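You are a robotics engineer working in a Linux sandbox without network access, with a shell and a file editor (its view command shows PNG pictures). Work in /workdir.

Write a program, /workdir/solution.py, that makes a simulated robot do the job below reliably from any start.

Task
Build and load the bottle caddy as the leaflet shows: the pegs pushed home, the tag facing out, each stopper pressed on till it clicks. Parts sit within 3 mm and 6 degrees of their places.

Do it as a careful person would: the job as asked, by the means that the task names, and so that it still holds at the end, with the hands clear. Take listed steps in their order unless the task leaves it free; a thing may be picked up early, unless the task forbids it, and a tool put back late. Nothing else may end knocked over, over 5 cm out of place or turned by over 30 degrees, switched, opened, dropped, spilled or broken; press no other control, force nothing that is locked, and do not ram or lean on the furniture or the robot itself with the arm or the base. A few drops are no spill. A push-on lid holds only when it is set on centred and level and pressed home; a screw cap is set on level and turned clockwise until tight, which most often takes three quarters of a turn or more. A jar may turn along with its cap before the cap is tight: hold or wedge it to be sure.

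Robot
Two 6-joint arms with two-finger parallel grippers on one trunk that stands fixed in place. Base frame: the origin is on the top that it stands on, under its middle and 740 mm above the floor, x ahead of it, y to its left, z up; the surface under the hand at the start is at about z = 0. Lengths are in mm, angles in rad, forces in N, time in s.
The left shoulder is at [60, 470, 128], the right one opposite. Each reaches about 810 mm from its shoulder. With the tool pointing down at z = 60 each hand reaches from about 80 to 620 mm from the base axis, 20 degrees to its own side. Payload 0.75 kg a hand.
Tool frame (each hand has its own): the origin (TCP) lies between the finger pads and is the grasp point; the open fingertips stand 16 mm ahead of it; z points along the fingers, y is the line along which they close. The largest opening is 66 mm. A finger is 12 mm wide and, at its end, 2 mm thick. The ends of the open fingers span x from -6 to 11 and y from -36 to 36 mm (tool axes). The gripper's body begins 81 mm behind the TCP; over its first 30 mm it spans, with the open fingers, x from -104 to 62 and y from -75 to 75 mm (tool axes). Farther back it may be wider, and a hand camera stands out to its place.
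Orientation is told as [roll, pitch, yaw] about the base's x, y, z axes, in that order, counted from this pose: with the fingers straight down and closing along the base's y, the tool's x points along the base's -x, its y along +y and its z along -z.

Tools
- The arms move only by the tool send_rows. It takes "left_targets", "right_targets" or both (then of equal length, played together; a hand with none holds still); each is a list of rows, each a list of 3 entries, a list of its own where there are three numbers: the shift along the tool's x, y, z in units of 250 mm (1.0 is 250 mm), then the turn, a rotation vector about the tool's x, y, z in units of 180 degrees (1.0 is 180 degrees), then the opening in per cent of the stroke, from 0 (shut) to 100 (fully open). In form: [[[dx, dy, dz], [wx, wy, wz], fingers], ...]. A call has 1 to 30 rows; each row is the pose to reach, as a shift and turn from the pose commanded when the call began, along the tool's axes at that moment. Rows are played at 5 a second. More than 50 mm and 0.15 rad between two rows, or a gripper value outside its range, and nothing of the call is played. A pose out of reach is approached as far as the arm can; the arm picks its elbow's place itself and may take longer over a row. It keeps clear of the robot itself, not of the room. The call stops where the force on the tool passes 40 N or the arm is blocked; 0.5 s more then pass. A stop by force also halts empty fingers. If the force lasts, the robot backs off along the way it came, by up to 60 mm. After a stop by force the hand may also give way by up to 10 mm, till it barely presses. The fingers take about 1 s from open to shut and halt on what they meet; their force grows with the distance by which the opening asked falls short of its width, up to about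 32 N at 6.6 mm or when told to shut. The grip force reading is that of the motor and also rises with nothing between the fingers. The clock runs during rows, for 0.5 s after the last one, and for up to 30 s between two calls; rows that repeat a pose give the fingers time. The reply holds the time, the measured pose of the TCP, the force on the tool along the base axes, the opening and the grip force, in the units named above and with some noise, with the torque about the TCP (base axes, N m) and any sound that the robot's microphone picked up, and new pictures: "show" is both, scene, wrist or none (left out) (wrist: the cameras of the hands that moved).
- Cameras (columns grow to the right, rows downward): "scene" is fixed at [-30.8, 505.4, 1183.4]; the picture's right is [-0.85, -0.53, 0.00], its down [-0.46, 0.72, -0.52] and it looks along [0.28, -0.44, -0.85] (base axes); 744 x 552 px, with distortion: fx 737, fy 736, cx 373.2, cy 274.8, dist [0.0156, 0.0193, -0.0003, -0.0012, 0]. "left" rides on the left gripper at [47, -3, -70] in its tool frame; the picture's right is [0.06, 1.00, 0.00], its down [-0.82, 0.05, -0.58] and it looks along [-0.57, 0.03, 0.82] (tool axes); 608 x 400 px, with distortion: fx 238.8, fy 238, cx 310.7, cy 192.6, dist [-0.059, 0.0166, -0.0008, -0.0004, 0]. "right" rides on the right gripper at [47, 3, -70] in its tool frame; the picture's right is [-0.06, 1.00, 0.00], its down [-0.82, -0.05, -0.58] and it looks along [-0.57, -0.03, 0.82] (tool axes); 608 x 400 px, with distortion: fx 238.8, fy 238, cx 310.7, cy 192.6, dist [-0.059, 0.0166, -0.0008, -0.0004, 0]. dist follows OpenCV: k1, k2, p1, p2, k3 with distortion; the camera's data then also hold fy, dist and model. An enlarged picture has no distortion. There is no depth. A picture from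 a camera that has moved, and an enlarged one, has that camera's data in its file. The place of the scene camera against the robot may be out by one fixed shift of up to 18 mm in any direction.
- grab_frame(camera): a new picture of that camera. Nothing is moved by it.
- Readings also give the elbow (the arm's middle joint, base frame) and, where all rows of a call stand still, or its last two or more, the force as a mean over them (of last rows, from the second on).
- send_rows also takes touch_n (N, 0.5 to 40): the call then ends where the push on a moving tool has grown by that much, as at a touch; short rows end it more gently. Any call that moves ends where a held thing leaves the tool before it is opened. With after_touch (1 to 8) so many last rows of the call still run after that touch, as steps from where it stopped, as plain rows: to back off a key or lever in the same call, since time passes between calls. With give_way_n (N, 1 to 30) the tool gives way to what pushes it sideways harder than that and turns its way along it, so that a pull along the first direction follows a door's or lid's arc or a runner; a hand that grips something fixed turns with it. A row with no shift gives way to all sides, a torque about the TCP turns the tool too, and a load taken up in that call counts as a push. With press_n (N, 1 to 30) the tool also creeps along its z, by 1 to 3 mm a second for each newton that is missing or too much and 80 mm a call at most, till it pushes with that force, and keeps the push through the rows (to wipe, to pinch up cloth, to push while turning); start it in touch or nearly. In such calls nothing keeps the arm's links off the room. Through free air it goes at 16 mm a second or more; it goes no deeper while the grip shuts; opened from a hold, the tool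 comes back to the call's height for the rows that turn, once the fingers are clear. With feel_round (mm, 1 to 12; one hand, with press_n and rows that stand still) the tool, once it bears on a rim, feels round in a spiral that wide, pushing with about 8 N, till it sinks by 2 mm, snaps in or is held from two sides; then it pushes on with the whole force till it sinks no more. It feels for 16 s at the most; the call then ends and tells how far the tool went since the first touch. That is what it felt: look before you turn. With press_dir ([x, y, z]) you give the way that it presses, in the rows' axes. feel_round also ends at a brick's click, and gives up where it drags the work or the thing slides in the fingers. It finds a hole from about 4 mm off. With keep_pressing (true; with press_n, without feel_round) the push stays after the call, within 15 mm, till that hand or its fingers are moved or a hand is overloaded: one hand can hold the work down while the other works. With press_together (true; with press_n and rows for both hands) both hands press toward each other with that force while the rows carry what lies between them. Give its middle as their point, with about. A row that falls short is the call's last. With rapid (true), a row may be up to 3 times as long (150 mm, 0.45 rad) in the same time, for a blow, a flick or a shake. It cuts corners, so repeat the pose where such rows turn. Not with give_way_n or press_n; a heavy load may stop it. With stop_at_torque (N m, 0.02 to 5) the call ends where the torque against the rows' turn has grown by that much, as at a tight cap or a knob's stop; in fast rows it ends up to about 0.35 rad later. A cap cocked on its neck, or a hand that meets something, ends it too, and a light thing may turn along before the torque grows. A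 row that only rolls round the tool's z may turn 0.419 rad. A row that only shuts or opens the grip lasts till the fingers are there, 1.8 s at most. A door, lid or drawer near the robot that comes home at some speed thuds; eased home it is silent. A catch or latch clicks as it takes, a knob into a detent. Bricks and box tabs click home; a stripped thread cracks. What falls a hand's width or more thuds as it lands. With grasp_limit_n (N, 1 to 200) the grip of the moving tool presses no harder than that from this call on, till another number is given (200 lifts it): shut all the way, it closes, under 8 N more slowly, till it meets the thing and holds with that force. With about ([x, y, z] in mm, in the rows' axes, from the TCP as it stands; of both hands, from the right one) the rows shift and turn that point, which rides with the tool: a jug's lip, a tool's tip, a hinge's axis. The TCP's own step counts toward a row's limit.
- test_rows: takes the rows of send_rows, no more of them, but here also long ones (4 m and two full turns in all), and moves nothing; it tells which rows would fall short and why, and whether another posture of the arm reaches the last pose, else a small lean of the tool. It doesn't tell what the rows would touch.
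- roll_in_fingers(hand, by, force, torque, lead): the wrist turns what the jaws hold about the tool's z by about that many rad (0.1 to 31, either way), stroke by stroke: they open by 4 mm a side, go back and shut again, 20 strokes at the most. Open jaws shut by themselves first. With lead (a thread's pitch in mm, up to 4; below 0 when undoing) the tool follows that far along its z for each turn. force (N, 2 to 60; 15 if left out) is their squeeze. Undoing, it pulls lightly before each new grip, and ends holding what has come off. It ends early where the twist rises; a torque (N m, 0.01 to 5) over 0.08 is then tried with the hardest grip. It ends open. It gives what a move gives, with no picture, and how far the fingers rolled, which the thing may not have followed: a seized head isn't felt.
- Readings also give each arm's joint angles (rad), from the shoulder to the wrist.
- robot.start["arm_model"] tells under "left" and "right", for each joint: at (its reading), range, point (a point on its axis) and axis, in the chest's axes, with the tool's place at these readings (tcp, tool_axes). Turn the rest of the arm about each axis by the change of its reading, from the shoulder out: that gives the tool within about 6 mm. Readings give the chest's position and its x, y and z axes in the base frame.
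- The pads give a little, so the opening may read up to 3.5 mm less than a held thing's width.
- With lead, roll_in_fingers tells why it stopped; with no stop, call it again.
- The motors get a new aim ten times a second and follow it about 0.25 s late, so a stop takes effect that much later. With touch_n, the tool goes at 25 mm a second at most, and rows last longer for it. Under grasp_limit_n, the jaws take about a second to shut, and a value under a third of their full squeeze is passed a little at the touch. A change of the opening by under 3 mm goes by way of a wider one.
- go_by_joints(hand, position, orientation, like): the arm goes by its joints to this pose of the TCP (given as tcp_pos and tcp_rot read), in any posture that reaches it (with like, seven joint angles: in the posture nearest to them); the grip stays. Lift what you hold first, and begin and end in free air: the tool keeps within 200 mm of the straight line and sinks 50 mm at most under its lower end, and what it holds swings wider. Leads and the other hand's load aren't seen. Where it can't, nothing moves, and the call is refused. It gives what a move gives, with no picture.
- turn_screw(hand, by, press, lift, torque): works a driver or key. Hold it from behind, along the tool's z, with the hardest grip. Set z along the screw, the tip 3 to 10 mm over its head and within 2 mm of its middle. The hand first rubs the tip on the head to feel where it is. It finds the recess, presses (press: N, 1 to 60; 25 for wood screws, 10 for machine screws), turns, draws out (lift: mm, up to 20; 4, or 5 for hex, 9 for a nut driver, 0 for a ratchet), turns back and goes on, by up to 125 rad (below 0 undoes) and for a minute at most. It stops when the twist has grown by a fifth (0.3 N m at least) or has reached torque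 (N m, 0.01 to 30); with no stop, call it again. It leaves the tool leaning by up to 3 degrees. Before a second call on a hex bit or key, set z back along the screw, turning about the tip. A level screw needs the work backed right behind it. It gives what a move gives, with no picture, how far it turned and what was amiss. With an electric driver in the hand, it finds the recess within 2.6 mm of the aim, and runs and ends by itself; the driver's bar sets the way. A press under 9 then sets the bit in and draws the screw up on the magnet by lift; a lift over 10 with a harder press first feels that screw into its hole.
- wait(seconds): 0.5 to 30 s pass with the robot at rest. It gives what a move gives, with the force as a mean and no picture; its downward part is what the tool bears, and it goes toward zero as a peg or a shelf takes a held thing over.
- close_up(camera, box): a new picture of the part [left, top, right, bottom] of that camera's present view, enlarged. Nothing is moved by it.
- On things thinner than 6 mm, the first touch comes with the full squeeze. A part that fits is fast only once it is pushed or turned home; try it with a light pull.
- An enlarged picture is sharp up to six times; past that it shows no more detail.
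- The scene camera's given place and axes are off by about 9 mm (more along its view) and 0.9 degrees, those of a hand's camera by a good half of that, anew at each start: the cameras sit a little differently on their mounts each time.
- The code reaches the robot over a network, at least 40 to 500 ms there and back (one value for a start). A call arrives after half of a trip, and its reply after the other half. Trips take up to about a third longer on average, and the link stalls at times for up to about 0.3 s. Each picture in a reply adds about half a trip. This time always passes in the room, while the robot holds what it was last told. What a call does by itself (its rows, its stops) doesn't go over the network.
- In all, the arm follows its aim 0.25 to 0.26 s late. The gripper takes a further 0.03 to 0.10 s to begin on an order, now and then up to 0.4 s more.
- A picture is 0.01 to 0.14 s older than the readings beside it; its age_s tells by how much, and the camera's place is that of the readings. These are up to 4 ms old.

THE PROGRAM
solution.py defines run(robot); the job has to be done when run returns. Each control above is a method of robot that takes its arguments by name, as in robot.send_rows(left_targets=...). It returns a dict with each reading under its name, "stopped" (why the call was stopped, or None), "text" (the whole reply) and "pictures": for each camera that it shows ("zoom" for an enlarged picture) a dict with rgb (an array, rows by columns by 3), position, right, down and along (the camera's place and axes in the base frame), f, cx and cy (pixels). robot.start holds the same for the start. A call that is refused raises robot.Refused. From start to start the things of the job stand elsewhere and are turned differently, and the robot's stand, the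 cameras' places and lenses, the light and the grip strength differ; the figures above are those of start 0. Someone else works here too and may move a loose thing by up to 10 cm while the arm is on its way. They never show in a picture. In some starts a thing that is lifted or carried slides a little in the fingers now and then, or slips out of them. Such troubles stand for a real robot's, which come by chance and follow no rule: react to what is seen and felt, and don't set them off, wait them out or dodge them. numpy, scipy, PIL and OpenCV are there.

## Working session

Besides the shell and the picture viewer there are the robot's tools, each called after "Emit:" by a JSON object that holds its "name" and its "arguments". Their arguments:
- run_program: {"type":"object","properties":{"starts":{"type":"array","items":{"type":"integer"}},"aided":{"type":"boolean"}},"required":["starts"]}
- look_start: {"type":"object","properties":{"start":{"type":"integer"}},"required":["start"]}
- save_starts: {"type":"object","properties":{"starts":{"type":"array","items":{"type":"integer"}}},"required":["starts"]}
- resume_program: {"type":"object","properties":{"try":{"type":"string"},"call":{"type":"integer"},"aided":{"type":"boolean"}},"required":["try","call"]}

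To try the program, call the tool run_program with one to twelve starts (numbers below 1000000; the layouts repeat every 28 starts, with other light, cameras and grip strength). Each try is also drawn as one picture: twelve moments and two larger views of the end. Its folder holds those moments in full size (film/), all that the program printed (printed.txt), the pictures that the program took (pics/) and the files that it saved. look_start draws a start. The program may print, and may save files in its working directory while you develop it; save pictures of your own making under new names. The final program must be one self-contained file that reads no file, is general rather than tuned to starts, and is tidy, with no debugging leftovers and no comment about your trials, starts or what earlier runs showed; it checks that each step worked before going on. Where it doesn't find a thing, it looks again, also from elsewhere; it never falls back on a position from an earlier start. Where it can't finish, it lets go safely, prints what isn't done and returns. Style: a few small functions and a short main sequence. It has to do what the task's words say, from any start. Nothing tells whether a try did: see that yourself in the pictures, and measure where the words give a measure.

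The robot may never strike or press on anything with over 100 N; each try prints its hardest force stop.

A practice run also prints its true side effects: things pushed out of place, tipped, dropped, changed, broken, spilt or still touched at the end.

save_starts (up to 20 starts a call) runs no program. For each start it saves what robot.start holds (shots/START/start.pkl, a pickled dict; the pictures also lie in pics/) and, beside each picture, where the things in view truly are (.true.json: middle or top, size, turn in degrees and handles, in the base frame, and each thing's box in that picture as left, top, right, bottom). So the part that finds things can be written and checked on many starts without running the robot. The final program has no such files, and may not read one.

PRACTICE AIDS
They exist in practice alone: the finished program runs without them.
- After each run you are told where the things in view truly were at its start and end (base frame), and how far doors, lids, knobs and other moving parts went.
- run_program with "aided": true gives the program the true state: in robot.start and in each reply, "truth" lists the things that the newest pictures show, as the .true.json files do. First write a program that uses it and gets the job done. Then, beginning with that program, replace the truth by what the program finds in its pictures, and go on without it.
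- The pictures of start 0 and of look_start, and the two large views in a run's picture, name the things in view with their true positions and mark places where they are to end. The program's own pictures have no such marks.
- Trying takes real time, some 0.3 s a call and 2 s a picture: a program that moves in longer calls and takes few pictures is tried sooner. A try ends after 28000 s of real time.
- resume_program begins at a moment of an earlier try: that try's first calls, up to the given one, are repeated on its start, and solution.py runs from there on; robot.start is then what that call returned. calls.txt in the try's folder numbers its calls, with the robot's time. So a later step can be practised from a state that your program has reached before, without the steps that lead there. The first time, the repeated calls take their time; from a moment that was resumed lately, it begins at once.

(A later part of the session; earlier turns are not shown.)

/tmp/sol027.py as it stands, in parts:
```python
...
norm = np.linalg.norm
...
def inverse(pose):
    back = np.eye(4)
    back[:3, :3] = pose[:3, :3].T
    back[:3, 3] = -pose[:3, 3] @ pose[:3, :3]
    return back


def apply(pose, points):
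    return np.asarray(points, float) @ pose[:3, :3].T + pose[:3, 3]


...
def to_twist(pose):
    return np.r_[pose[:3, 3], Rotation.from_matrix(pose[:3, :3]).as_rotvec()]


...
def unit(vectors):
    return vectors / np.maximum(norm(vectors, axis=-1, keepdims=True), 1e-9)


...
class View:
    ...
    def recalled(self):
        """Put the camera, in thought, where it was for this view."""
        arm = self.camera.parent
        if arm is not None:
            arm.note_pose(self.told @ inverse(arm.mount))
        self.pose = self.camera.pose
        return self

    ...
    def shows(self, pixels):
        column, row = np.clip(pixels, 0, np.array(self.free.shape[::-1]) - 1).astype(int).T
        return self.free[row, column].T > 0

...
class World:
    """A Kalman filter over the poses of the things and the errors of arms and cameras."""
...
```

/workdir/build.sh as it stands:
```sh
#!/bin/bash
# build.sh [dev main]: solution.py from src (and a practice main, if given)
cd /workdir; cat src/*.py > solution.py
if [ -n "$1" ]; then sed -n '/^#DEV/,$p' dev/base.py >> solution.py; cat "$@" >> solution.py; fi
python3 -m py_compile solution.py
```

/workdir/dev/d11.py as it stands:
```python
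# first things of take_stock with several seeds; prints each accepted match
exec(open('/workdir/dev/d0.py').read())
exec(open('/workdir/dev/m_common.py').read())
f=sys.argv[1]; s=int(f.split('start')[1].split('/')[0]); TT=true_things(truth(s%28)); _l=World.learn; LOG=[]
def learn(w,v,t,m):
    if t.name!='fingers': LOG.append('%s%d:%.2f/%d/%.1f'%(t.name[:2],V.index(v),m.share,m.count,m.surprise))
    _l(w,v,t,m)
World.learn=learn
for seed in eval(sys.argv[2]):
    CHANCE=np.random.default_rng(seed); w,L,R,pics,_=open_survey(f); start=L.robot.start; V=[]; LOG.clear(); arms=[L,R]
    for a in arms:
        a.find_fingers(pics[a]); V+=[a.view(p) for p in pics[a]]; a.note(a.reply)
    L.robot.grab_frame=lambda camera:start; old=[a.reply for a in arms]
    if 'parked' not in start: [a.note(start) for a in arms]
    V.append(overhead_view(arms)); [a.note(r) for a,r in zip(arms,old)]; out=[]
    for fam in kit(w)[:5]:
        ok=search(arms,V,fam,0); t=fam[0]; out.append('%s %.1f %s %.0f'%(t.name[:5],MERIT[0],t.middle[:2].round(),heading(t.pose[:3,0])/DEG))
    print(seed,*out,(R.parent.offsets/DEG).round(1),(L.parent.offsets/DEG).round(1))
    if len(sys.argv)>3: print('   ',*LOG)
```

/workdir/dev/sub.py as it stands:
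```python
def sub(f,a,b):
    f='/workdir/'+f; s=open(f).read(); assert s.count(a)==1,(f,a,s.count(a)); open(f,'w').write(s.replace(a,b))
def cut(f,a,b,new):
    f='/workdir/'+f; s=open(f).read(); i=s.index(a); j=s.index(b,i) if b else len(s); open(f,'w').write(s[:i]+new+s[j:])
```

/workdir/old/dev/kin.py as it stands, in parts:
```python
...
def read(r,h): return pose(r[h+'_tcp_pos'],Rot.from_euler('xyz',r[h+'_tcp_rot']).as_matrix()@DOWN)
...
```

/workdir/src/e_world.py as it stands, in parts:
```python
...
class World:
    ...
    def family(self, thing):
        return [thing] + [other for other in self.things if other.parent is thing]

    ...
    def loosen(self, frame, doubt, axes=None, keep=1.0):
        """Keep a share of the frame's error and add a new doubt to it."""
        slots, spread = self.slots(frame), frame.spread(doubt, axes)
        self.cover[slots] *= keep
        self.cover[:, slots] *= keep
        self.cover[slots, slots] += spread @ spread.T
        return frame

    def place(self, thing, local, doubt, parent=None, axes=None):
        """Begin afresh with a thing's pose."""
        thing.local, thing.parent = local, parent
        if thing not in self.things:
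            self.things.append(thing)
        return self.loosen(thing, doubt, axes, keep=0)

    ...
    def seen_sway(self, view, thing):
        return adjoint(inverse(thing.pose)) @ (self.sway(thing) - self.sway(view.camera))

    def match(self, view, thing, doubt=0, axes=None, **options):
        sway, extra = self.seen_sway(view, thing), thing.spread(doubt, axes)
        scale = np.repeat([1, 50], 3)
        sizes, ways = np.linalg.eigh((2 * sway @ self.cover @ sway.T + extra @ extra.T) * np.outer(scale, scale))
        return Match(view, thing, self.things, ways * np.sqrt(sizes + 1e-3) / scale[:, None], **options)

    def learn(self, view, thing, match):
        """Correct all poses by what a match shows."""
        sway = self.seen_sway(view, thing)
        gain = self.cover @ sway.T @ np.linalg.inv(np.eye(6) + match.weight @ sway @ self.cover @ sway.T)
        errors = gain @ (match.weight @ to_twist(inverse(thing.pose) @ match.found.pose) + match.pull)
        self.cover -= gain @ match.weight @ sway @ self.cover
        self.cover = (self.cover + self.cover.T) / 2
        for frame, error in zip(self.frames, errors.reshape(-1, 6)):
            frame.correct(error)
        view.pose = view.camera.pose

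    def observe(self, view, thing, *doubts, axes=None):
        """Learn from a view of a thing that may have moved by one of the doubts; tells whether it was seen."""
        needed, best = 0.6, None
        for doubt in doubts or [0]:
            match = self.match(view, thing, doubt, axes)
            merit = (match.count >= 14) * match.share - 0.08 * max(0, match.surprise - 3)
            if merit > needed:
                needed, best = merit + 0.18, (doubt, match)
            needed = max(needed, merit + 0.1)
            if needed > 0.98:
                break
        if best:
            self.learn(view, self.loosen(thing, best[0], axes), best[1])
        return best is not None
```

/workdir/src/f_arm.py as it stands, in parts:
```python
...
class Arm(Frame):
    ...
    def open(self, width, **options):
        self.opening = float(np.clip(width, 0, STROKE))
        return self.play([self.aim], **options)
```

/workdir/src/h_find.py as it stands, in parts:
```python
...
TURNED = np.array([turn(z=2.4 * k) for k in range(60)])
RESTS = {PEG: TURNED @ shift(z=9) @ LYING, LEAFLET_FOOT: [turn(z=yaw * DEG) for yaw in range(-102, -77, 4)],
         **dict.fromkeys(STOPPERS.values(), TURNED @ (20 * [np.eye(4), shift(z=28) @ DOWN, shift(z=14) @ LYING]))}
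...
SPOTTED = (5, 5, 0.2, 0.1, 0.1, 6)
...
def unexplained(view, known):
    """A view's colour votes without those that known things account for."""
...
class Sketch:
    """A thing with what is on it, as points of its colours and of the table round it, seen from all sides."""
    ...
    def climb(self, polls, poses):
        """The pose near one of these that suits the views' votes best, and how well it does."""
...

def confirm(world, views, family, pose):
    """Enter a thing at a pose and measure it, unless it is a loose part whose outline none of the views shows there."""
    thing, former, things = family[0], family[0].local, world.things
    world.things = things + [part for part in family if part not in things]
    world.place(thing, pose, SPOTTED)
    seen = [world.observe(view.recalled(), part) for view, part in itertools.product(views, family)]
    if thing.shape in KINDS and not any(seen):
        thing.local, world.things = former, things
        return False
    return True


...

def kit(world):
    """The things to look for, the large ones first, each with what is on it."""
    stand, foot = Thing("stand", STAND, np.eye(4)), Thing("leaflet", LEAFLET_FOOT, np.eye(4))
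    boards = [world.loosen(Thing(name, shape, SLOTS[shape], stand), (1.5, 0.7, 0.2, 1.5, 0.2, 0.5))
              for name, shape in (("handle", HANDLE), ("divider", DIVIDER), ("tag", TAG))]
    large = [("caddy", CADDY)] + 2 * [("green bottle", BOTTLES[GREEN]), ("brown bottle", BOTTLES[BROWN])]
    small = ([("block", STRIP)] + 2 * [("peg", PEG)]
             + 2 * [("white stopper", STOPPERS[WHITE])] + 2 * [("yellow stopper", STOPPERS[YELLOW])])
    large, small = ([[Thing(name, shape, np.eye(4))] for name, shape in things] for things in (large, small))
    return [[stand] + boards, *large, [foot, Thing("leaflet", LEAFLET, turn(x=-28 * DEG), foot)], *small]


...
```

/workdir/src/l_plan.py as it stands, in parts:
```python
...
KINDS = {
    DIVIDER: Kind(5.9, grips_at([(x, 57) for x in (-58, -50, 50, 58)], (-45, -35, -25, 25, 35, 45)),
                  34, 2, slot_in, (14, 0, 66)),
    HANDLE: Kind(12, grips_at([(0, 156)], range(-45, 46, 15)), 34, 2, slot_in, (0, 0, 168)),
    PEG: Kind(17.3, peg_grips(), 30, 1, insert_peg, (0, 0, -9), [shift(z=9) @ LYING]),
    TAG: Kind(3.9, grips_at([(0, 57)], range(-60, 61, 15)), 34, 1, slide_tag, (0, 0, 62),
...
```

```bash
cd /workdir && cat src/f_arm.py src/d_kinematics.py
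```

```text
# ---------------------------------------------------------------- an arm and its camera

FINGER_OUTLINE = np.array([(17.9, 23.9, -33.7), (8.1, 1.5, 16), (8.1, -0.1, 15.9), (-2, -0.1, 16), (-20.1, 4.95, -34)])
FINGER_HULLS = [[(8.5, -0.5, 16.5), (8.5, 2, 16.5), (-2.5, -0.5, 16.5), (-27, 5, -50), (-27, 30, -50),
                 (22, 4, -45), (21, 30, -45)],
                [(x, y, z) for x, z in ((24, -40), (30, -44), (33, -52), (30, -68), (-27, -50), (-20, -70))
                 for y in (4, 31)]]
SLACK = np.array([3.5, 12, 4, 2.5, 2.5, 2.5]) / 1000
STIFFNESS = np.array([70, 280, 320, 90, 140, 30]) * 1000
STRIDE = np.array([34, 34, 26, 16, 16, 9])
PAD = shift(3, 0, 11)
DROOP = np.array([0, -15, -11, 0, 0, 0]) / 1000


def finger_points(points, width, side):
    return np.add(points, (0, width / 2, 0)) * (1, side, 1)


class Linkage(Frame):
    """The tool as seen from the shoulder; its errors are those of the joints' readings."""

    def __init__(self, parent):
        super().__init__(np.eye(4), parent)
        self.joints, self.offsets = np.zeros(6), np.zeros(6)

    def effects(self):
        return adjoint(self.parent.pose) @ joint_effects(self.joints + self.offsets, np.zeros(3))

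    def correct(self, error):
        self.offsets = self.offsets + error
        self.local = chain(self.joints + self.offsets)[6]

    def spread(self, doubt, axes=None):
        return np.diag(doubt) * DEG


class Arm(Frame):
    """One arm; its pose is that of the tool."""

    def __init__(self, robot, side, world):
        self.robot, self.side, self.world, self.partner = robot, side, world, None
        self.shoulder = shift(60, 470 if side == "left" else -470, 128)
        self.base = world.loosen(Frame(self.shoulder), (1, 1, 1.5, 0.25, 0.25, 0))
        super().__init__(np.eye(4), world.loosen(Linkage(self.base), (1, 0.5, 0.4, 2.2, 1.8, 2.2)))
        self.note(robot.start)
        self.aim, self.sense, self.sag = self.joints, np.zeros(6), np.zeros(6)
        self.opening, self.touching, self.anchored, self.failed_takes = STROKE, False, False, []
        self.lens = View(robot.start["pictures"][side])
        self.mount = inverse(self.read) @ self.lens.told
        self.camera = world.loosen(Frame(self.mount, self), (5, 4, 7, 0.5, 0.5, 0.5), self.pose @ self.mount)

    @property
    def joints(self):
        return self.parent.joints

    @property
    def load(self):
        return next((thing for thing in self.world.things if thing.parent is self), None)

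    @property
    def halted(self):
        return bool(self.reply["stopped"]) or "out of reach" in self.reply["text"]

    def note(self, reply):
        read = shift(*reply[self.side + "_tcp_pos"])
        read[:3, :3] = Rotation.from_euler("xyz", reply[self.side + "_tcp_rot"]).as_matrix() @ DOWN[:3, :3]
        self.reply, self.width = reply, reply[self.side + "_gripper_width"]
        self.note_pose(read)

    def note_pose(self, read):
        """Take a new reading; what was learnt of the arm's error at the old posture fades."""
        joints = posture(inverse(self.shoulder) @ read)
        keep = np.exp(-norm(joints - self.joints))
        self.read, self.parent.joints = read, joints
        self.parent.correct(0)
        self.local = from_twist(keep * to_twist(self.local))
        self.world.loosen(self, np.repeat([0.6, 0.22], 3) * np.sqrt(1 - keep ** 2), keep=keep)

    def call(self, control, **arguments):
        try:
            reply = control(**arguments)
        except self.robot.Refused as refusal:
            self.give_up_aim()
            raise Trouble(f"the robot refused a move: {refusal}") from refusal
        self.note(reply)
        self.partner.note(reply)
        self.world.heard += re.findall(r"\b(snap|pop)\b", reply["text"])
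        return reply

    def view(self, picture):
        view = View(picture, self.camera).recalled()
        for hull, side in itertools.product(FINGER_HULLS, (1, -1)):
            corners = view.project(apply(self.pose, finger_points(hull, self.width, side)))
            cv2.fillConvexPoly(view.free, cv2.convexHull(np.clip(corners, -3e4, 3e4).astype(np.int32)), 0)
        self.partner.mask(view)
        return view

    def mask(self, view):
        """Mark what this arm hides in another camera's view."""
        centres, radii = self.balls(self.joints)
        centres = centres - view.pose[:3, 3]
        rows, columns = view.free.shape
        rays = unit(view.rays(np.dstack(np.meshgrid(np.arange(2, columns, 4), np.arange(2, rows, 4)))))
        hidden = (rays @ centres.T > np.sqrt(abs((centres ** 2).sum(1) - (1.1 * radii + 3) ** 2))).any(2)
        view.free *= cv2.resize(1 - hidden.astype(np.uint8), (columns, rows), interpolation=cv2.INTER_NEAREST)

    def zoom(self, points, margin):
        """An enlarged view of the points with so many mm around them."""
        local = apply(inverse(self.camera.pose), points)
        flat = local[:, :2] / np.maximum(local[:, 2:], 20)
        pixels = self.lens.centre + self.lens.f * flat / (1 + 0.045 * (flat ** 2).sum(1, keepdims=True))
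        size = np.array(self.lens.free.shape[::-1])
        low, high = np.clip([pixels.min(0), pixels.max(0)], 0, size)
        half = size / 2 * np.clip(((high - low + 2 * margin * self.lens.f / local[:, 2].mean()) / size).max(), 0.17, 1)
        middle = np.clip((low + high) / 2, half, size - half)
        box = np.round(np.r_[middle - half, middle + half]).astype(int).tolist()
        return self.view(self.robot.close_up(camera=self.side, box=box)["pictures"]["zoom"])

    def finger_edges(self, view, fingers, others):
        line = np.concatenate([np.linspace(a, b, int(norm(b - a)) + 2, endpoint=False)
                               for a, b in zip(FINGER_OUTLINE, FINGER_OUTLINE[1:])])
        parts = []
        for side in (1, -1):
            points = apply(fingers.pose, finger_points(line, self.width, side))
            pixels = view.project(points)
            parts.append((points[:-1], pixels[:-1], unit(np.diff(pixels, axis=0)) @ [[0, side], [-side, 0]]))
        points, pixels, normals = (np.concatenate(column) for column in zip(*parts))
        keep = view.shows(pixels)
        return points[keep], pixels[keep], normals[keep], np.tile([0.4, 0, 0], (keep.sum(), 1))

    def find_fingers(self, pictures):
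        """Learn how the camera sits on the hand from the dark outline that all these pictures share."""
        grey = np.percentile([picture["rgb"].max(2) for picture in pictures], 60, axis=0)
        view = self.view({**pictures[-1], "rgb": np.dstack([grey] * 3)})
        fingers = Thing("fingers", None, np.eye(4), self)
        view.free[3:-3, 3:-3] = 1
        match = self.world.match(view, fingers, edges=self.finger_edges)
        if match.share > 0.6:
            self.world.learn(view, fingers, match)

    def postures(self, tools):
        return posture(inverse(self.base.pose) @ tools @ inverse(self.local)) - self.parent.offsets

    def balls(self, joints, opening=None, load=None):
        """Centres and radii of the balls that cover the arm and its load, a (shape, grip) pair."""
        frames = [self.base.pose @ frame for frame in chain(joints + self.parent.offsets)]
        links = [(frames[6], hand_balls(self.width if opening is None else opening)),
                 (frames[2], np.array([(0, 0, z, 38.0) for z in range(0, 280, 45)])),
                 (frames[1], np.array([(-z / 6, 0, z, 42.0) for z in range(170, 290, 55)]))]
        if load is not None:
            links.append((frames[6] @ load[1], shape_balls(load[0])))
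        centres = [ball[:, :3] @ np.swapaxes(frame[..., :3, :3], -1, -2) + frame[..., None, :3, 3]
                   for frame, ball in links]
        return np.concatenate(centres, -2), np.concatenate([ball[:, 3] for _, ball in links])

    def room(self, joints, opening=None, load=None, ignore=(), partner=True):
        """For each posture, the least gap between the arm and the things."""
        centres, radii = self.balls(joints, opening, load)
        gap = np.min([gaps(thing, centres) for thing in self.world.things
                      if thing.parent is not self and thing not in ignore], axis=0)
        if partner:
            theirs, sizes = self.partner.balls(self.partner.joints)
            gap = np.minimum(gap, (norm(centres[..., None, :] - theirs[12:], axis=-1) - sizes[12:]).min(-1) - 12)
        return np.minimum((gap - radii).min(-1), foot_gap(joints) + 12)

    def upright(self, path):
        """The path with the wrist bent so that the load doesn't tilt on the way, and how far it still swings out."""
        tools, load = chain(path)[6], self.load
        ups = (tools[:, :3, :3] @ unit(np.linspace(tools[0, 2, :3], tools[-1, 2, :3], len(path)))[..., None])[..., 0]
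        wrists = tools @ shift(z=-HAND)
        tilts = unit(np.cross(ups, UP)) * np.arccos(np.clip(ups[:, 2:], -1, 1))
        wrists[:, :3, :3] = Rotation.from_rotvec(tilts).as_matrix() @ wrists[:, :3, :3]
        level = np.clip(posture(wrists @ shift(z=HAND)), np.minimum(LOWEST, path), np.maximum(HIGHEST, path))
        lever = norm(apply(load.local, load.shape.bounds.mean(0)) - PAD[:3, 3])
        if lever < 40 or abs(np.diff(level, axis=0)).max() > 0.3:
            level = path
        return level, lever * norm((chain(level)[6] - wrists)[:, 2, :3], axis=1).max()

    def route(self, goal):
        """A path of postures to the goal that keeps clear of everything."""
        load = self.load and (self.load.shape, self.load.local)
        opening = max(self.width, self.opening)
        start_room, goal_room = self.room(np.array([self.joints, goal]), opening, load)

        def rated(vias):
            stops, swing = [self.joints, *vias, goal], 0
            path = np.concatenate([np.linspace(a, b, int(norm((b - a) * STRIDE)) + 2)
                                   for a, b in zip(stops, stops[1:])])
            if load:
                path, swing = self.upright(path)
                stops = path[::-2][::-1]
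            wanted = np.minimum(start_room + 3 * norm((path - path[0]) * STRIDE, axis=1),
                                goal_room + 3 * norm((path - goal) * STRIDE, axis=1))
            lack = np.maximum(np.minimum(35, wanted - 3) - self.room(path, opening, load), 0)
            cramp = max(0, min(0, *joint_room(path[[0, -1]])) - joint_room(path).min())
            return lack.max() + lack.mean() + max(0, swing - 12) / 3 + 100 * cramp, vias, [*stops[1:-1], goal]

        best = rated([])
        for attempt in range(300):
            if best[0] < 1 + attempt / 50:
                break
            if attempt < 30 or attempt % 4 == 0 or not len(best[1]):
                vias = [self.raised(end, min(attempt / 20, 1.5)) for end in (self.joints, goal)]
                vias = vias if attempt % 3 else [np.mean(vias, axis=0)]
            else:
                change = CHANCE.normal(size=np.shape(best[1])) * CHANCE.uniform(0, 2.5, (len(best[1]), 1)) / STRIDE
                vias = np.clip(best[1] + change, LOWEST, HIGHEST)
            best = cheapest([best, rated(vias)])
        if best[0] > 22:
            raise Trouble(f"the {self.side} arm finds no free way")
        return best[2]

    @staticmethod
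    def raised(joints, boldness):
        tool = chain(joints)[6]
        lifted = shift(z=max(0, CHANCE.uniform(70, 250 + 60 * boldness) - tool[2, 3])) @ tool
        for inward in np.arange(0, 0.7, 0.05):
            via = posture(shift(*-inward * tool[:2, 3]) @ lifted)
            if joint_room(via) > 0 and abs(via[5] - joints[5]) < 2:
                break
        return np.clip(via + boldness * CHANCE.normal(size=6) * 0.2, LOWEST, HIGHEST)

    def anchor(self):
        """Make the robot's commanded pose equal to the aim that is kept here, as it is not after a halt."""
        tool = shift(z=9) @ self.read
        with suppress(Trouble):
            self.call(self.robot.go_by_joints, hand=self.side, position=tool[:3, 3].tolist(),
                      orientation=Rotation.from_matrix((tool @ DOWN)[:3, :3]).as_euler("xyz").tolist(),
                      like=list(self.reply[self.side + "_joint angles"]))
            self.aim, self.sense, self.anchored = posture(inverse(self.shoulder) @ tool), np.zeros(6), not self.halted

    def give_up_aim(self):
        self.aim, self.sense, self.anchored = self.joints, np.zeros(6), False

    def row(self, origin, aim):
        """Take on a new aim; the row that leads there in a call that began at the origin."""
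        self.sense, self.aim = np.clip(self.sense + (aim - self.aim) / SLACK, -1, 1), aim
        twist = to_twist(inverse(chain(origin)[6]) @ chain(aim)[6])
        return [(twist[:3] / 250).tolist(), (twist[3:] / np.pi).tolist(), 100 * self.opening / STROKE]

    def play(self, stops, pace=1.0, rest=0, **options):
        """Send the aim through the postures; returns the reply."""
        path, before = [], self.joints
        for a, b in zip([self.aim] + list(stops), stops):
            poses = chain(np.linspace(a, b, 21))[6]
            steps = np.array([to_twist(inverse(p) @ q) for p, q in zip(poses, poses[1:])])
            size = 20 * max(norm(steps[:, :3], axis=1).max() / 48, norm(steps[:, 3:], axis=1).max() / 0.145)
            path += list(np.linspace(a, b, int(size / pace) + 2)[1:])
        path += path[-1:] * rest
        while path:
            origin, rows = self.aim, []
            while path and len(rows) < 30 and (not rows or norm(rows[-1][1]) < 0.9):
                rows.append(self.row(origin, path.pop(0)))
            reply = self.call(self.robot.send_rows, **{self.side + "_targets": rows}, **options)
            if self.halted:
                self.give_up_aim()
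                return reply
        if not self.touching:
            trust = min(1, 0.4 + 10 * norm(self.joints - before))
            self.sag = self.sag + trust * (self.aim - self.joints - SLACK * self.sense - self.sag)
        return reply

    def travel(self, tool, pace=1.0):
        """Go to a tool pose by a free way, and come to rest."""
        goal = self.postures(tool)
        if joint_room(goal) < -0.15:
            raise Trouble(f"the {self.side} arm can't reach there")
        if not self.anchored:
            self.anchor()
        reply = self.play([stop + DROOP for stop in self.route(goal)], pace, rest=1)
        if abs(self.joints - goal).max() > 0.15:
            raise Trouble(f"the {self.side} arm was held up on its way: {reply['stopped']}")

    def glide(self, tool, speed=80, **options):
        """Go to a tool pose in a straight line, at so many mm a second."""
        twist = to_twist(inverse(self.pose) @ tool)
        count = int(5 * max(norm(twist[:3]), 200 * norm(twist[3:])) / speed) + 1
        self.follow([self.pose @ from_twist(twist * (k + 1) / count) for k in range(count)], **options)

    def follow(self, tools, **options):
        """Go through tool poses, five a second, making up for the joints' sag and slack."""
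        line = self.postures(np.array([self.pose] + tools))
        if joint_room(line[1:]).min() < min(-0.12, joint_room(line[0])) or abs(np.diff(line, axis=0)).max() > 1:
            raise Trouble(f"the {self.side} arm can't reach there")
        sense, stops = self.sense, []
        for before, joints in zip(line, line[1:]):
            sense = np.clip(sense + (joints - before) / 0.003, -1, 1)
            stops.append(joints + self.sag + SLACK * sense)
        if "out of reach" in self.play(stops, **options)["text"]:
            raise Trouble(f"the {self.side} arm falls short")

    @contextmanager
    def in_touch(self):
        """Keep the allowance for sag as it is, so that what the hand meets isn't taken for sag."""
        self.touching = True
        try:
            yield
        finally:
            self.touching = False

    def onward(self, tool, way, step, blocked=0.0):
        """The aim a step on along way and nearer to the line through a tool pose; a blocked step adds 3 N instead."""
        miss = (0.5 - 0.3 * blocked) * self.miss(tool, PAD[:3, 3])
        miss[:3] += way * (step * (1 - blocked) - miss[:3] @ way)
        miss[3:] = np.clip(miss[3:], -0.05, 0.05)
        effects = joint_effects(self.joints, apply(self.parent.local, PAD[:3, 3]))
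        return self.aim + np.linalg.solve(effects, miss) + 3 * blocked * way @ effects[:3] / STIFFNESS

    def miss(self, tool, point):
        """The shift of a point, given in the tool's axes, and the turn that are left to reach a tool pose."""
        return np.r_[apply(tool, point) - apply(self.pose, point), to_twist(tool @ inverse(self.pose))[3:]]

    def settle(self, tool, allowed, axes=None, point=(0, 0, 0), tries=6):
        """Nudge the arm till the point is within so many mm and degrees along the axes; the shoulder is spared."""
        axes = (tool if axes is None else axes)[:3, :3]
        scale = np.kron(np.eye(2), axes.T) / (allowed * np.repeat([1, DEG], 3))[:, None]
        for attempt in range(tries + 1):
            miss = scale @ self.miss(tool, point)
            if abs(miss).max() < 1 or attempt == tries:
                return abs(miss).max()
            effects = scale @ joint_effects(self.joints + self.parent.offsets, apply(self.parent.local, point))
            step = np.linalg.solve(effects.T @ effects + np.diag([15, 120, 20, 40, 40, 15]) ** 2, effects.T @ miss)
            sense = np.clip(self.sense + step / 0.002, -1, 1)
            self.play([self.aim + 0.8 * step + SLACK * (sense - self.sense)])

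    def open(self, width, **options):
        self.opening = float(np.clip(width, 0, STROKE))
        return self.play([self.aim], **options)


# ---------------------------------------------------------------- the arms' geometry and free paths

UPPER_ARM, CRANK, FOREARM, HAND = np.hypot(300, 60), np.arctan2(60, 300), 300.0, 199.7
LOWEST = np.array([-2.6, -1.3, 0.45, -2.6, 0.25, -2.95])
HIGHEST = np.array([2.6, 1.17, 2.9, 2.6, 2.13, 2.95])
STROKE = 66.0


def chain(joints):
    """The frames of the six joints and of the tool, seen from the shoulder, for one posture or many."""
    joints = np.asarray(joints, float)
    frame, frames = np.eye(4), []
    for k, (a, b, length, bend) in enumerate([(0, 1, 0, 0), (2, 0, UPPER_ARM, CRANK), (2, 0, FOREARM, -CRANK),
                                              (0, 1, 0, 0), (2, 0, 0, 0), (0, 1, HAND, 0)]):
        spin = np.tile(np.eye(4), joints.shape[:-1] + (1, 1))
        spin[..., a, a] = spin[..., b, b] = np.cos(joints[..., k] + bend)
        spin[..., b, a] = np.sin(joints[..., k] + bend)
        spin[..., a, b] = -spin[..., b, a]
        frames.append(frame @ spin)
        frame = frames[-1] @ shift(z=length)
    return frames + [frame]


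def posture(tool):
    """Joint angles for one tool pose or many; a pose out of reach gives angles out of range."""
    wrist = tool[..., :3, 3] - HAND * tool[..., :3, 2]
    far = np.clip(norm(wrist, axis=-1), 20, UPPER_ARM + FOREARM - 1e-6)
    waist = np.arctan2(wrist[..., 1], wrist[..., 0])
    slope = np.arctan2(norm(wrist[..., :2], axis=-1), wrist[..., 2])
    upper = slope - np.arccos((UPPER_ARM ** 2 + far ** 2 - FOREARM ** 2) / (2 * UPPER_ARM * far)) - CRANK
    lower = slope + np.arccos((FOREARM ** 2 + far ** 2 - UPPER_ARM ** 2) / (2 * FOREARM * far))
    joints = np.stack([waist, upper, lower - upper] + [0 * waist] * 3, -1)
    rest = np.swapaxes(chain(joints)[2], -1, -2)[..., :3, :3] @ tool[..., :3, :3]
    joints[..., 3] = np.arctan2(rest[..., 1, 2], rest[..., 0, 2])
    joints[..., 4] = np.arccos(np.clip(rest[..., 2, 2], -1, 1))
    joints[..., 5] = np.arctan2(rest[..., 2, 1], -rest[..., 2, 0])
    return joints


def joint_effects(joints, point):
    """Columns of the shift of a point and the turn of the tool for a turn of each joint."""
    frames = chain(joints)
    axes = np.array([frame[:3, k] for frame, k in zip(frames, (2, 1, 1, 2, 1, 2))])
    return np.c_[np.cross(axes, point - np.array(frames)[:6, :3, 3]), axes].T


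def joint_room(joints):
    """How far the joints are from their ends, or the wrist from standing right over the shoulder."""
    outward = np.sin(joints[..., 1] + CRANK) + np.sin(joints[..., 1] + joints[..., 2])
    return np.minimum(np.minimum(joints - LOWEST, HIGHEST - joints).min(-1), 2 * outward - 0.4)


def foot_gap(joints):
    """About how far the hand is from where the robot stops it short of the arm's own foot."""
    guard = np.array([(3, 37, -20, 1), (3, -37, -20, 1), (-5, 31, -98, 1), (-5, -31, -98, 1)])
    x, y, z, _ = np.moveaxis(chain(joints)[6] @ guard.T, -2, 0)
    return (norm([x, y, np.maximum(z + 88, 0)], axis=0) - (135, 135, 165, 165)).min(-1)


def hand_balls(opening):
    """Balls (x, y, z, radius) that cover the fingers, rail, cameras and wrist."""
    finger = [(0, 1, 14, 2), (6, 1, 14, 2), (-1, 3, 7, 3.5), (6, 3, 7, 3.5), (-3, 5, -1, 5), (7, 5, -1, 5),
              (-5, 8, -12, 7), (9, 8, -12, 7), (-8, 12, -26, 10), (11, 12, -26, 10),
              (-14, 18, -48, 16), (15, 18, -48, 16), (0, 20, -68, 20)]
    balls = [(x, side * (y + opening / 2), z, r) for x, y, z, r in finger for side in (1, -1)]
    balls += [(x, y, -93, 16) for x in (-18, 12) for y in (-62, -37, -12, 12, 37, 62)]
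    balls += [(50, 0, -78, 17), (-86, 0, -117, 28), (-50, 0, -125, 24), (-10, 0, -120, 30),
              (0, 0, -155, 38), (0, 0, -200, 36)]
    return np.array(balls, float)


def shape_balls(shape):
    """Balls that roughly fill a shape that is carried."""
    balls = list(np.insert(shape.points[::len(shape.points) // 70 + 1], 3, 0.5, axis=1))
    if len(shape.profile):
        radii, heights = shape.profile[:, :2].T
        zs = np.linspace(heights[0] + radii[2], heights[-1] - radii[-2], 8)
        balls += [(0, 0, z, r) for z, r in zip(zs, np.interp(zs, heights, radii))]
        balls += [(0.8 * radii[2] * np.cos(a), 0.8 * radii[2] * np.sin(a), heights[0] + radii[2] / 5, radii[2] / 4)
                  for a in np.arange(10) * np.pi / 5]
    return np.array(balls)


def gaps(thing, points):
    """Distance from points to a thing."""
    local = apply(inverse(thing.pose), points)
    shape = thing.shape
    outside = np.maximum(shape.bounds[0] - local, local - shape.bounds[1])
    gap = norm(np.maximum(outside, 0), axis=-1)
    near = gap < 80
    local = local[near]
    outside = np.maximum(shape.boxes[:, 0] - local[:, None], local[:, None] - shape.boxes[:, 1])
    parts = norm(np.maximum(outside, 0), axis=-1) + np.minimum(outside.max(-1), 0)
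    if len(shape.profile):
        z = np.linspace(shape.profile[0, 1] + 0.3, shape.profile[-1, 1] - 0.3, 16)
        wide = norm(local[:, :2], axis=1)[:, None] - np.interp(z, shape.profile[:, 1], shape.profile[:, 0])
        parts = np.c_[parts, np.hypot(np.maximum(wide, 0), local[:, 2:] - z)]
    gap[near] = parts.min(1)
    return gap
```

```bash
cd /workdir && cp -r src /tmp/src_before_coarse && grep -n "\.learn(" src/* dev/*.py | head -20 && cat > /tmp/e1.py <<'EOF'
exec(open('/workdir/dev/sub.py').read())
sub('src/e_world.py','''    def learn(self, view, thing, match):
        """Correct all poses by what a match shows."""
        sway = self.seen_sway(view, thing)
        gain = self.cover @ sway.T @ np.linalg.inv(np.eye(6) + match.weight @ sway @ self.cover @ sway.T)
        errors = gain @ (match.weight @ to_twist(inverse(thing.pose) @ match.found.pose) + match.pull)
        self.cover -= gain @ match.weight @ sway @ self.cover
''','''    def learn(self, view, thing, pose, weight, pull=0):
        """Correct all poses by where a view shows a thing; weight tells how firmly it holds each of its twists."""
        sway = self.seen_sway(view, thing)
        gain = self.cover @ sway.T @ np.linalg.inv(np.eye(6) + weight @ sway @ self.cover @ sway.T)
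        errors = gain @ (weight @ to_twist(inverse(thing.pose) @ pose) + pull)
        self.cover -= gain @ weight @ sway @ self.cover
''')
sub('src/e_world.py','''            self.learn(view, self.loosen(thing, best[0], axes), best[1])
''','''            doubt, match = best
            self.learn(view, self.loosen(thing, doubt, axes), match.found.pose, match.weight, match.pull)
''')
sub('src/f_arm.py','self.world.learn(view, fingers, match)','self.world.learn(view, fingers, match.found.pose, match.weight, match.pull)')
sub('src/f_arm.py','(1, 0.5, 0.4, 2.2, 1.8, 2.2)','(1, 0.5, 0.4, 2.6, 1.8, 2.7)')
cut('src/h_find.py','def confirm(','def kit(','''def confirm(world, sightings, family, pose):
    """Enter a thing at a pose and measure it, unless it is a loose part whose outline none of the views shows there."""
    thing, former, things = family[0], family[0].local, world.things
    world.things = things + [part for part in family if part not in things]
    world.place(thing, pose, SPOTTED)
    for view, sighted, score in sightings:
        ray = unit(apply(inverse(sighted), view.recalled().pose[:3, 3]))
        world.learn(view, thing, sighted, np.pad(np.eye(3) - np.outer(ray, ray), (0, 3)) * (score > 0.5) / 7 ** 2)
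    seen = [world.observe(view.recalled(), part) for view, _, score in sightings if score > 0.2 for part in family]
    if thing.shape in KINDS and not any(seen):
        thing.local, world.things = former, things
        return False
    return True


def find(world, views, family):
    """Look in the views for a thing with what is on it, and enter it in the world; tells whether it was found."""
    thing, sketch = family[0], Sketch(family)
    known = [other for other in world.things if other not in (world.room, *family)]
    polls = [(view, unexplained(view.recalled(), known)) for view in views]
    seeds = [sketch.seeds(view, votes, RESTS.get(thing.shape, TURNED), known) for view, votes in polls]
    guesses = [sketch.climb([poll], poses)[0] for poll, poses in zip(polls, seeds) if len(poses)]
    for _ in range(3):
        pose, merit = sketch.climb(polls, np.array(guesses)) if guesses else (None, 0)
        if merit < 0.25:
            break
        poses, merits = zip(*(sketch.climb([poll], pose[None]) for poll in polls))
        scores = np.maximum(merits, 0) ** (1 / sketch.power)
        if confirm(world, [(views[k], poses[k], scores[k]) for k in np.argsort(-scores)], family, pose):
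            return True
        guesses = [guess for guess in guesses if norm((guess - pose)[:2, 3]) > 50]
    return False


''')
EOF
python3 /tmp/e1.py; cat dev/sub.py; cat dev/d0.py; grep -n "def kit" -B6 src/h_find.py
```

```text
src/e_world.py:86:            self.learn(view, self.loosen(thing, best[0], axes), best[1])
src/f_arm.py:141:            self.world.learn(view, fingers, match)
def sub(f,a,b):
    f='/workdir/'+f; s=open(f).read(); assert s.count(a)==1,(f,a,s.count(a)); open(f,'w').write(s.replace(a,b))
def cut(f,a,b,new):
    f='/workdir/'+f; s=open(f).read(); i=s.index(a); j=s.index(b,i) if b else len(s); open(f,'w').write(s[:i]+new+s[j:])
exec(open('/workdir/dev/base.py').read())
class Still:
    def __init__(s,start): s.start=start
def open_survey(f):
    start,pl,pr,T=pickle.load(open(f,'rb')); robot=Still(start)
    w=World(); L,R=Arm(robot,'left',w),Arm(robot,'right',w); L.partner,R.partner=R,L
    TT=true_things(T); TT=[t for i,t in enumerate(TT) if all(norm(t.middle-o.middle)>5 or t.shape is not o.shape for o in TT[:i])]
    for a in (L,R):
        r=dict(a.reply); P=a.shoulder@shift(230,0,200); r[a.side+'_tcp_pos']=P[:3,3]; r[a.side+'_tcp_rot']=[0,0,0]; a.note(r)
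    return w,L,R,{L:pl,R:pr},TT
FILES=sorted(glob.glob('/workdir/runs/*/survey.pkl'))
139-        if confirm(world, [(views[k], poses[k], scores[k]) for k in np.argsort(-scores)], family, pose):
140-            return True
141-        guesses = [guess for guess in guesses if norm((guess - pose)[:2, 3]) > 50]
142-    return False
143-
144-
145:def kit(world):
```

```bash
cd /workdir && cat > /tmp/e2.py <<'EOF'
exec(open('/workdir/dev/sub.py').read())
sub('src/h_find.py','''    for view, sighted, score in sightings:
        ray = unit(apply(inverse(sighted), view.recalled().pose[:3, 3]))
        world.learn(view, thing, sighted, np.pad(np.eye(3) - np.outer(ray, ray), (0, 3)) * (score > 0.5) / 7 ** 2)
''','''    for view, from_camera, score in sightings:
        ray = unit(inverse(from_camera)[:3, 3])
        across = np.pad(np.eye(3) - np.outer(ray, ray), (0, 3))
        world.learn(view, thing, view.recalled().pose @ from_camera, (score > 0.5) * across / 7 ** 2)
''')
sub('src/h_find.py','''        if confirm(world, [(views[k], poses[k], scores[k]) for k in np.argsort(-scores)], family, pose):
''','''        sightings = [(views[k], inverse(views[k].pose) @ poses[k], scores[k]) for k in np.argsort(-scores)]
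        if confirm(world, sightings, family, pose):
''')
sub('dev/d11.py','''def learn(w,v,t,m):
    if t.name!='fingers': LOG.append('%s%d:%.2f/%d/%.1f'%(t.name[:2],V.index(v),m.share,m.count,m.surprise))
    _l(w,v,t,m)
World.learn=learn
''','')
EOF
python3 /tmp/e2.py; head -20 dev/base.py; ./build.sh; (for r in 025_start173 024_start164 029_start242; do echo $r; python3 dev/d11.py runs/$r/survey.pkl "(173,164,1,2)"; done > v/a.txt 2>&1 &) ; for r in 025_start164 029_start251 020_start118; do echo $r; python3 dev/d11.py runs/$r/survey.pkl "(173,164,251,2)"; done; sleep 10; cat v/a.txt
```

```text
import glob,os,pickle,json,sys
os.environ.setdefault('OPENBLAS_NUM_THREADS','1')
for _f in sorted(glob.glob('/workdir/src/*.py')):
    exec(compile(open(_f).read(),_f,'exec'),globals())
#DEV
import os,pickle,json,sys,time
np.set_printoptions(precision=2,suppress=True,linewidth=200)
sys.path.insert(0,'/workdir')
from mont import mont
def loadpic(f):
    p=json.load(open(f[:-4]+'.json')); p={k:(np.array(v) if isinstance(v,list) else v) for k,v in p.items()}
    p['rgb']=cv2.imread(f)[:,:,::-1].copy(); return p
def truth(s):
    T={}
    for c in ['scene','left','right']:
        for t in json.load(open(f'/workdir/shots/{s}/pics/000_{c}.true.json'))['things']:
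            T[(t['name'],tuple(t['centre']))]=t
    return list(T.values())
def tw(T):
    t=to_twist(T); t[3:]/=DEG; return t
025_start164
173 stand 1.1 [341. 297.] -90 caddy 5.7 [190.  77.] -150 green 3.2 [466.  54.] 37 brown 5.1 [368. -58.] 75 green 1.5 [  62. -263.] 80 [ 0.2  0.1  0.4 -0.1 -1.7 -3.9] [ 0.7  0.1 -0.2 -1.1  1.5 -3.6]
164 stand 1.0 [342. 297.] -90 caddy 5.6 [191.  78.] -150 green 3.1 [466.  55.] -4 brown 5.1 [369. -58.] -148 green 1.5 [  63. -263.] -63 [ 0.1  0.2  0.3 -0.  -1.8 -3.9] [ 0.7  0.2 -0.3 -1.1  1.5 -3.6]
251 stand 1.1 [340. 297.] -90 caddy 5.8 [190.  77.] -150 green 3.0 [466.  54.] -101 brown 5.1 [368. -59.] 75 green 1.5 [  62. -264.] 167 [ 0.2  0.1  0.3 -0.1 -1.6 -3.9] [ 0.7  0.1 -0.2 -1.2  1.5 -3.6]
2 stand 1.0 [340. 297.] -90 caddy 5.7 [190.  77.] -150 green 3.2 [465.  54.] 48 brown 5.1 [368. -58.] -173 green 1.6 [  62. -263.] -61 [ 0.2  0.1  0.4 -0.  -1.7 -3.9] [ 0.7  0.1 -0.3 -1.1  1.5 -3.7]
029_start251
173 stand 0.6 [346. 261.] -87 caddy 6.4 [324.  80.] -174 green 4.1 [ 450. -136.] 5 brown 2.2 [ 150. -147.] 43 green 3.2 [ 171. -253.] -68 [ 0.3 -0.2 -0.1  1.6 -2.8 -1.3] [-0.1  0.1  0.   3.1  0.7 -0.8]
164 stand 0.8 [346. 252.] -88 caddy 5.7 [323.  73.] -174 green 3.7 [ 447. -143.] 63 brown 2.3 [ 148. -152.] -67 green 2.9 [ 168. -258.] 158 [-0.  -0.5  0.2  1.6 -2.6 -1.2] [-0.7  0.4 -0.2  3.2  0.6 -0.8]
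251 stand 0.8 [346. 253.] -88 caddy 5.8 [323.  73.] -174 green 3.8 [ 448. -142.] -38 brown 2.2 [ 148. -151.] 69 green 3.2 [ 168. -257.] -67 [ 0.1 -0.4  0.2  1.5 -2.6 -1.1] [-0.7  0.4 -0.1  3.2  0.6 -0.8]
2 stand 0.7 [345. 255.] -88 caddy 5.4 [323.  76.] -174 green 3.7 [ 448. -140.] -38 brown 2.1 [ 149. -150.] 101 green 3.1 [ 169. -256.] -67 [ 0.2 -0.3  0.1  1.6 -2.7 -1.2] [-0.5  0.3 -0.1  3.3  0.7 -0.9]
020_start118
173 stand 0.9 [334. 265.] -87 caddy 5.1 [382.  52.] 81 green 5.0 [ 380. -130.] 92 brown 3.5 [149. -58.] -88 green 2.8 [ 476. -120.] -129 [ 1.4  0.5 -0.1 -3.8 -0.1  1. ] [-0.3  0.2 -0.3  1.2  1.4  0.8]
164 stand 0.9 [334. 264.] -87 caddy 5.3 [381.  52.] 81 green 5.1 [ 379. -131.] 74 brown 3.6 [148. -58.] 176 green 3.0 [ 476. -120.] 83 [ 1.4  0.3 -0.1 -3.8  0.   1. ] [-0.3  0.2 -0.3  1.1  1.4  0.8]
251 stand 0.8 [335. 266.] -87 caddy 5.1 [383.  53.] 82 green 5.1 [ 381. -130.] 72 brown 3.8 [ 317. -259.] 129 green 2.9 [ 477. -119.] -148 [ 1.3  0.6 -0.1 -3.8 -0.2  0.9] [-0.2  0.2 -0.4  1.1  1.4  0.8]
2 stand 0.9 [335. 264.] -87 caddy 5.0 [382.  52.] 81 green 5.1 [ 380. -131.] -128 brown 3.5 [149. -58.] -67 green 3.1 [ 476. -120.] 93 [ 1.4  0.5 -0.1 -3.8 -0.1  1. ] [-0.3  0.3 -0.4  1.2  1.4  0.8]
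025_start173
173 stand 0.4 [259. 331.] -92 caddy 5.8 [206.  15.] -97 green 4.5 [ 344. -127.] -77 brown 4.4 [ 213. -197.] 59 green 2.7 [ 504. -198.] 1 [-1.5 -0.2 -0.2  4.2  0.3 -1.1] [ 0.3  0.3 -0.3 -0.6  0.1  7.5]
164 stand 0.4 [260. 331.] -92 caddy 5.9 [206.  15.] -97 green 4.4 [ 344. -127.] -160 brown 4.1 [ 213. -197.] -165 green 2.6 [ 503. -200.] 28 [-1.6 -0.2 -0.4  4.2  0.4 -1.2] [ 0.3  0.3 -0.4 -0.5  0.1  7.5]
1 stand 0.4 [257. 332.] -92 caddy 6.0 [205.  15.] -97 green 4.4 [ 342. -127.] -78 brown 4.1 [ 212. -197.] -79 green 2.7 [ 503. -198.] 1 [-1.5 -0.3 -0.1  4.2  0.3 -1.1] [ 0.3  0.2 -0.2 -0.6  0.1  7.4]
2 stand 0.4 [260. 330.] -92 caddy 5.9 [206.  14.] -97 green 4.5 [ 344. -127.] -140 brown 4.0 [ 213. -197.] 76 green 2.7 [ 504. -199.] -1 [-1.5 -0.2 -0.3  4.2  0.4 -1.1] [ 0.3  0.3 -0.4 -0.6  0.1  7.5]
024_start164
173 stand 1.0 [342. 297.] -90 caddy 5.7 [191.  77.] -150 green 3.5 [466.  55.] 139 brown 5.0 [369. -58.] 68 green 1.5 [  63. -263.] 73 [ 0.1  0.2  0.3 -0.  -1.7 -3.9] [ 0.8  0.2 -0.3 -1.1  1.5 -3.6]
164 stand 1.1 [341. 298.] -90 caddy 5.6 [191.  78.] -150 green 3.3 [466.  55.] -89 brown 5.1 [369. -58.] 75 green 1.6 [  63. -263.] -57 [ 0.1  0.2  0.3 -0.  -1.7 -3.9] [ 0.8  0.1 -0.3 -1.1  1.6 -3.6]
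1 stand 0.9 [340. 297.] -90 caddy 5.9 [190.  77.] -150 green 3.3 [466.  54.] 90 brown 5.2 [368. -59.] -116 green 1.6 [  62. -264.] -56 [ 0.2  0.1  0.4 -0.1 -1.6 -3.9] [ 0.7  0.1 -0.2 -1.1  1.5 -3.6]
2 stand 1.0 [341. 298.] -90 caddy 5.7 [190.  78.] -150 green 3.5 [466.  55.] 73 brown 5.0 [369. -58.] 58 green 1.6 [  63. -263.] -54 [ 0.2  0.2  0.3 -0.  -1.7 -3.9] [ 0.8  0.1 -0.3 -1.2  1.6 -3.6]
029_start242
173 stand 1.0 [335. 238.] -128 caddy 5.3 [155.  46.] 90 green 4.2 [ 400. -280.] 99 brown 4.0 [300.  -1.] 71 green 3.0 [ 101. -176.] -97 [-1.8  0.1 -0.1  4.9  0.3  5.4] [-0.1  0.6 -0.6  0.7  1.   2.8]
164 stand 1.0 [334. 238.] -128 caddy 5.3 [154.  47.] 90 green 4.6 [ 400. -280.] 70 brown 4.0 [300.  -1.] -13 green 2.9 [ 100. -176.] 43 [-1.8  0.1 -0.1  4.9  0.3  5.4] [-0.1  0.5 -0.6  0.7  1.   2.7]
1 stand 1.0 [332. 235.] -128 caddy 5.5 [153.  45.] 90 green 4.5 [ 398. -282.] -57 brown 4.0 [298.  -3.] 92 green 3.0 [  99. -178.] -97 [-1.8 -0.   0.   4.9  0.4  5.4] [-0.3  0.6 -0.5  0.7  0.9  2.6]
2 stand 0.9 [334. 238.] -128 caddy 5.3 [155.  47.] 90 green 4.4 [ 400. -280.] -59 brown 4.0 [300.  -1.] 65 green 3.0 [ 100. -176.] 9 [-1.8  0.1 -0.1  4.9  0.3  5.4] [-0.1  0.5 -0.6  0.8  1.   2.7]
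```

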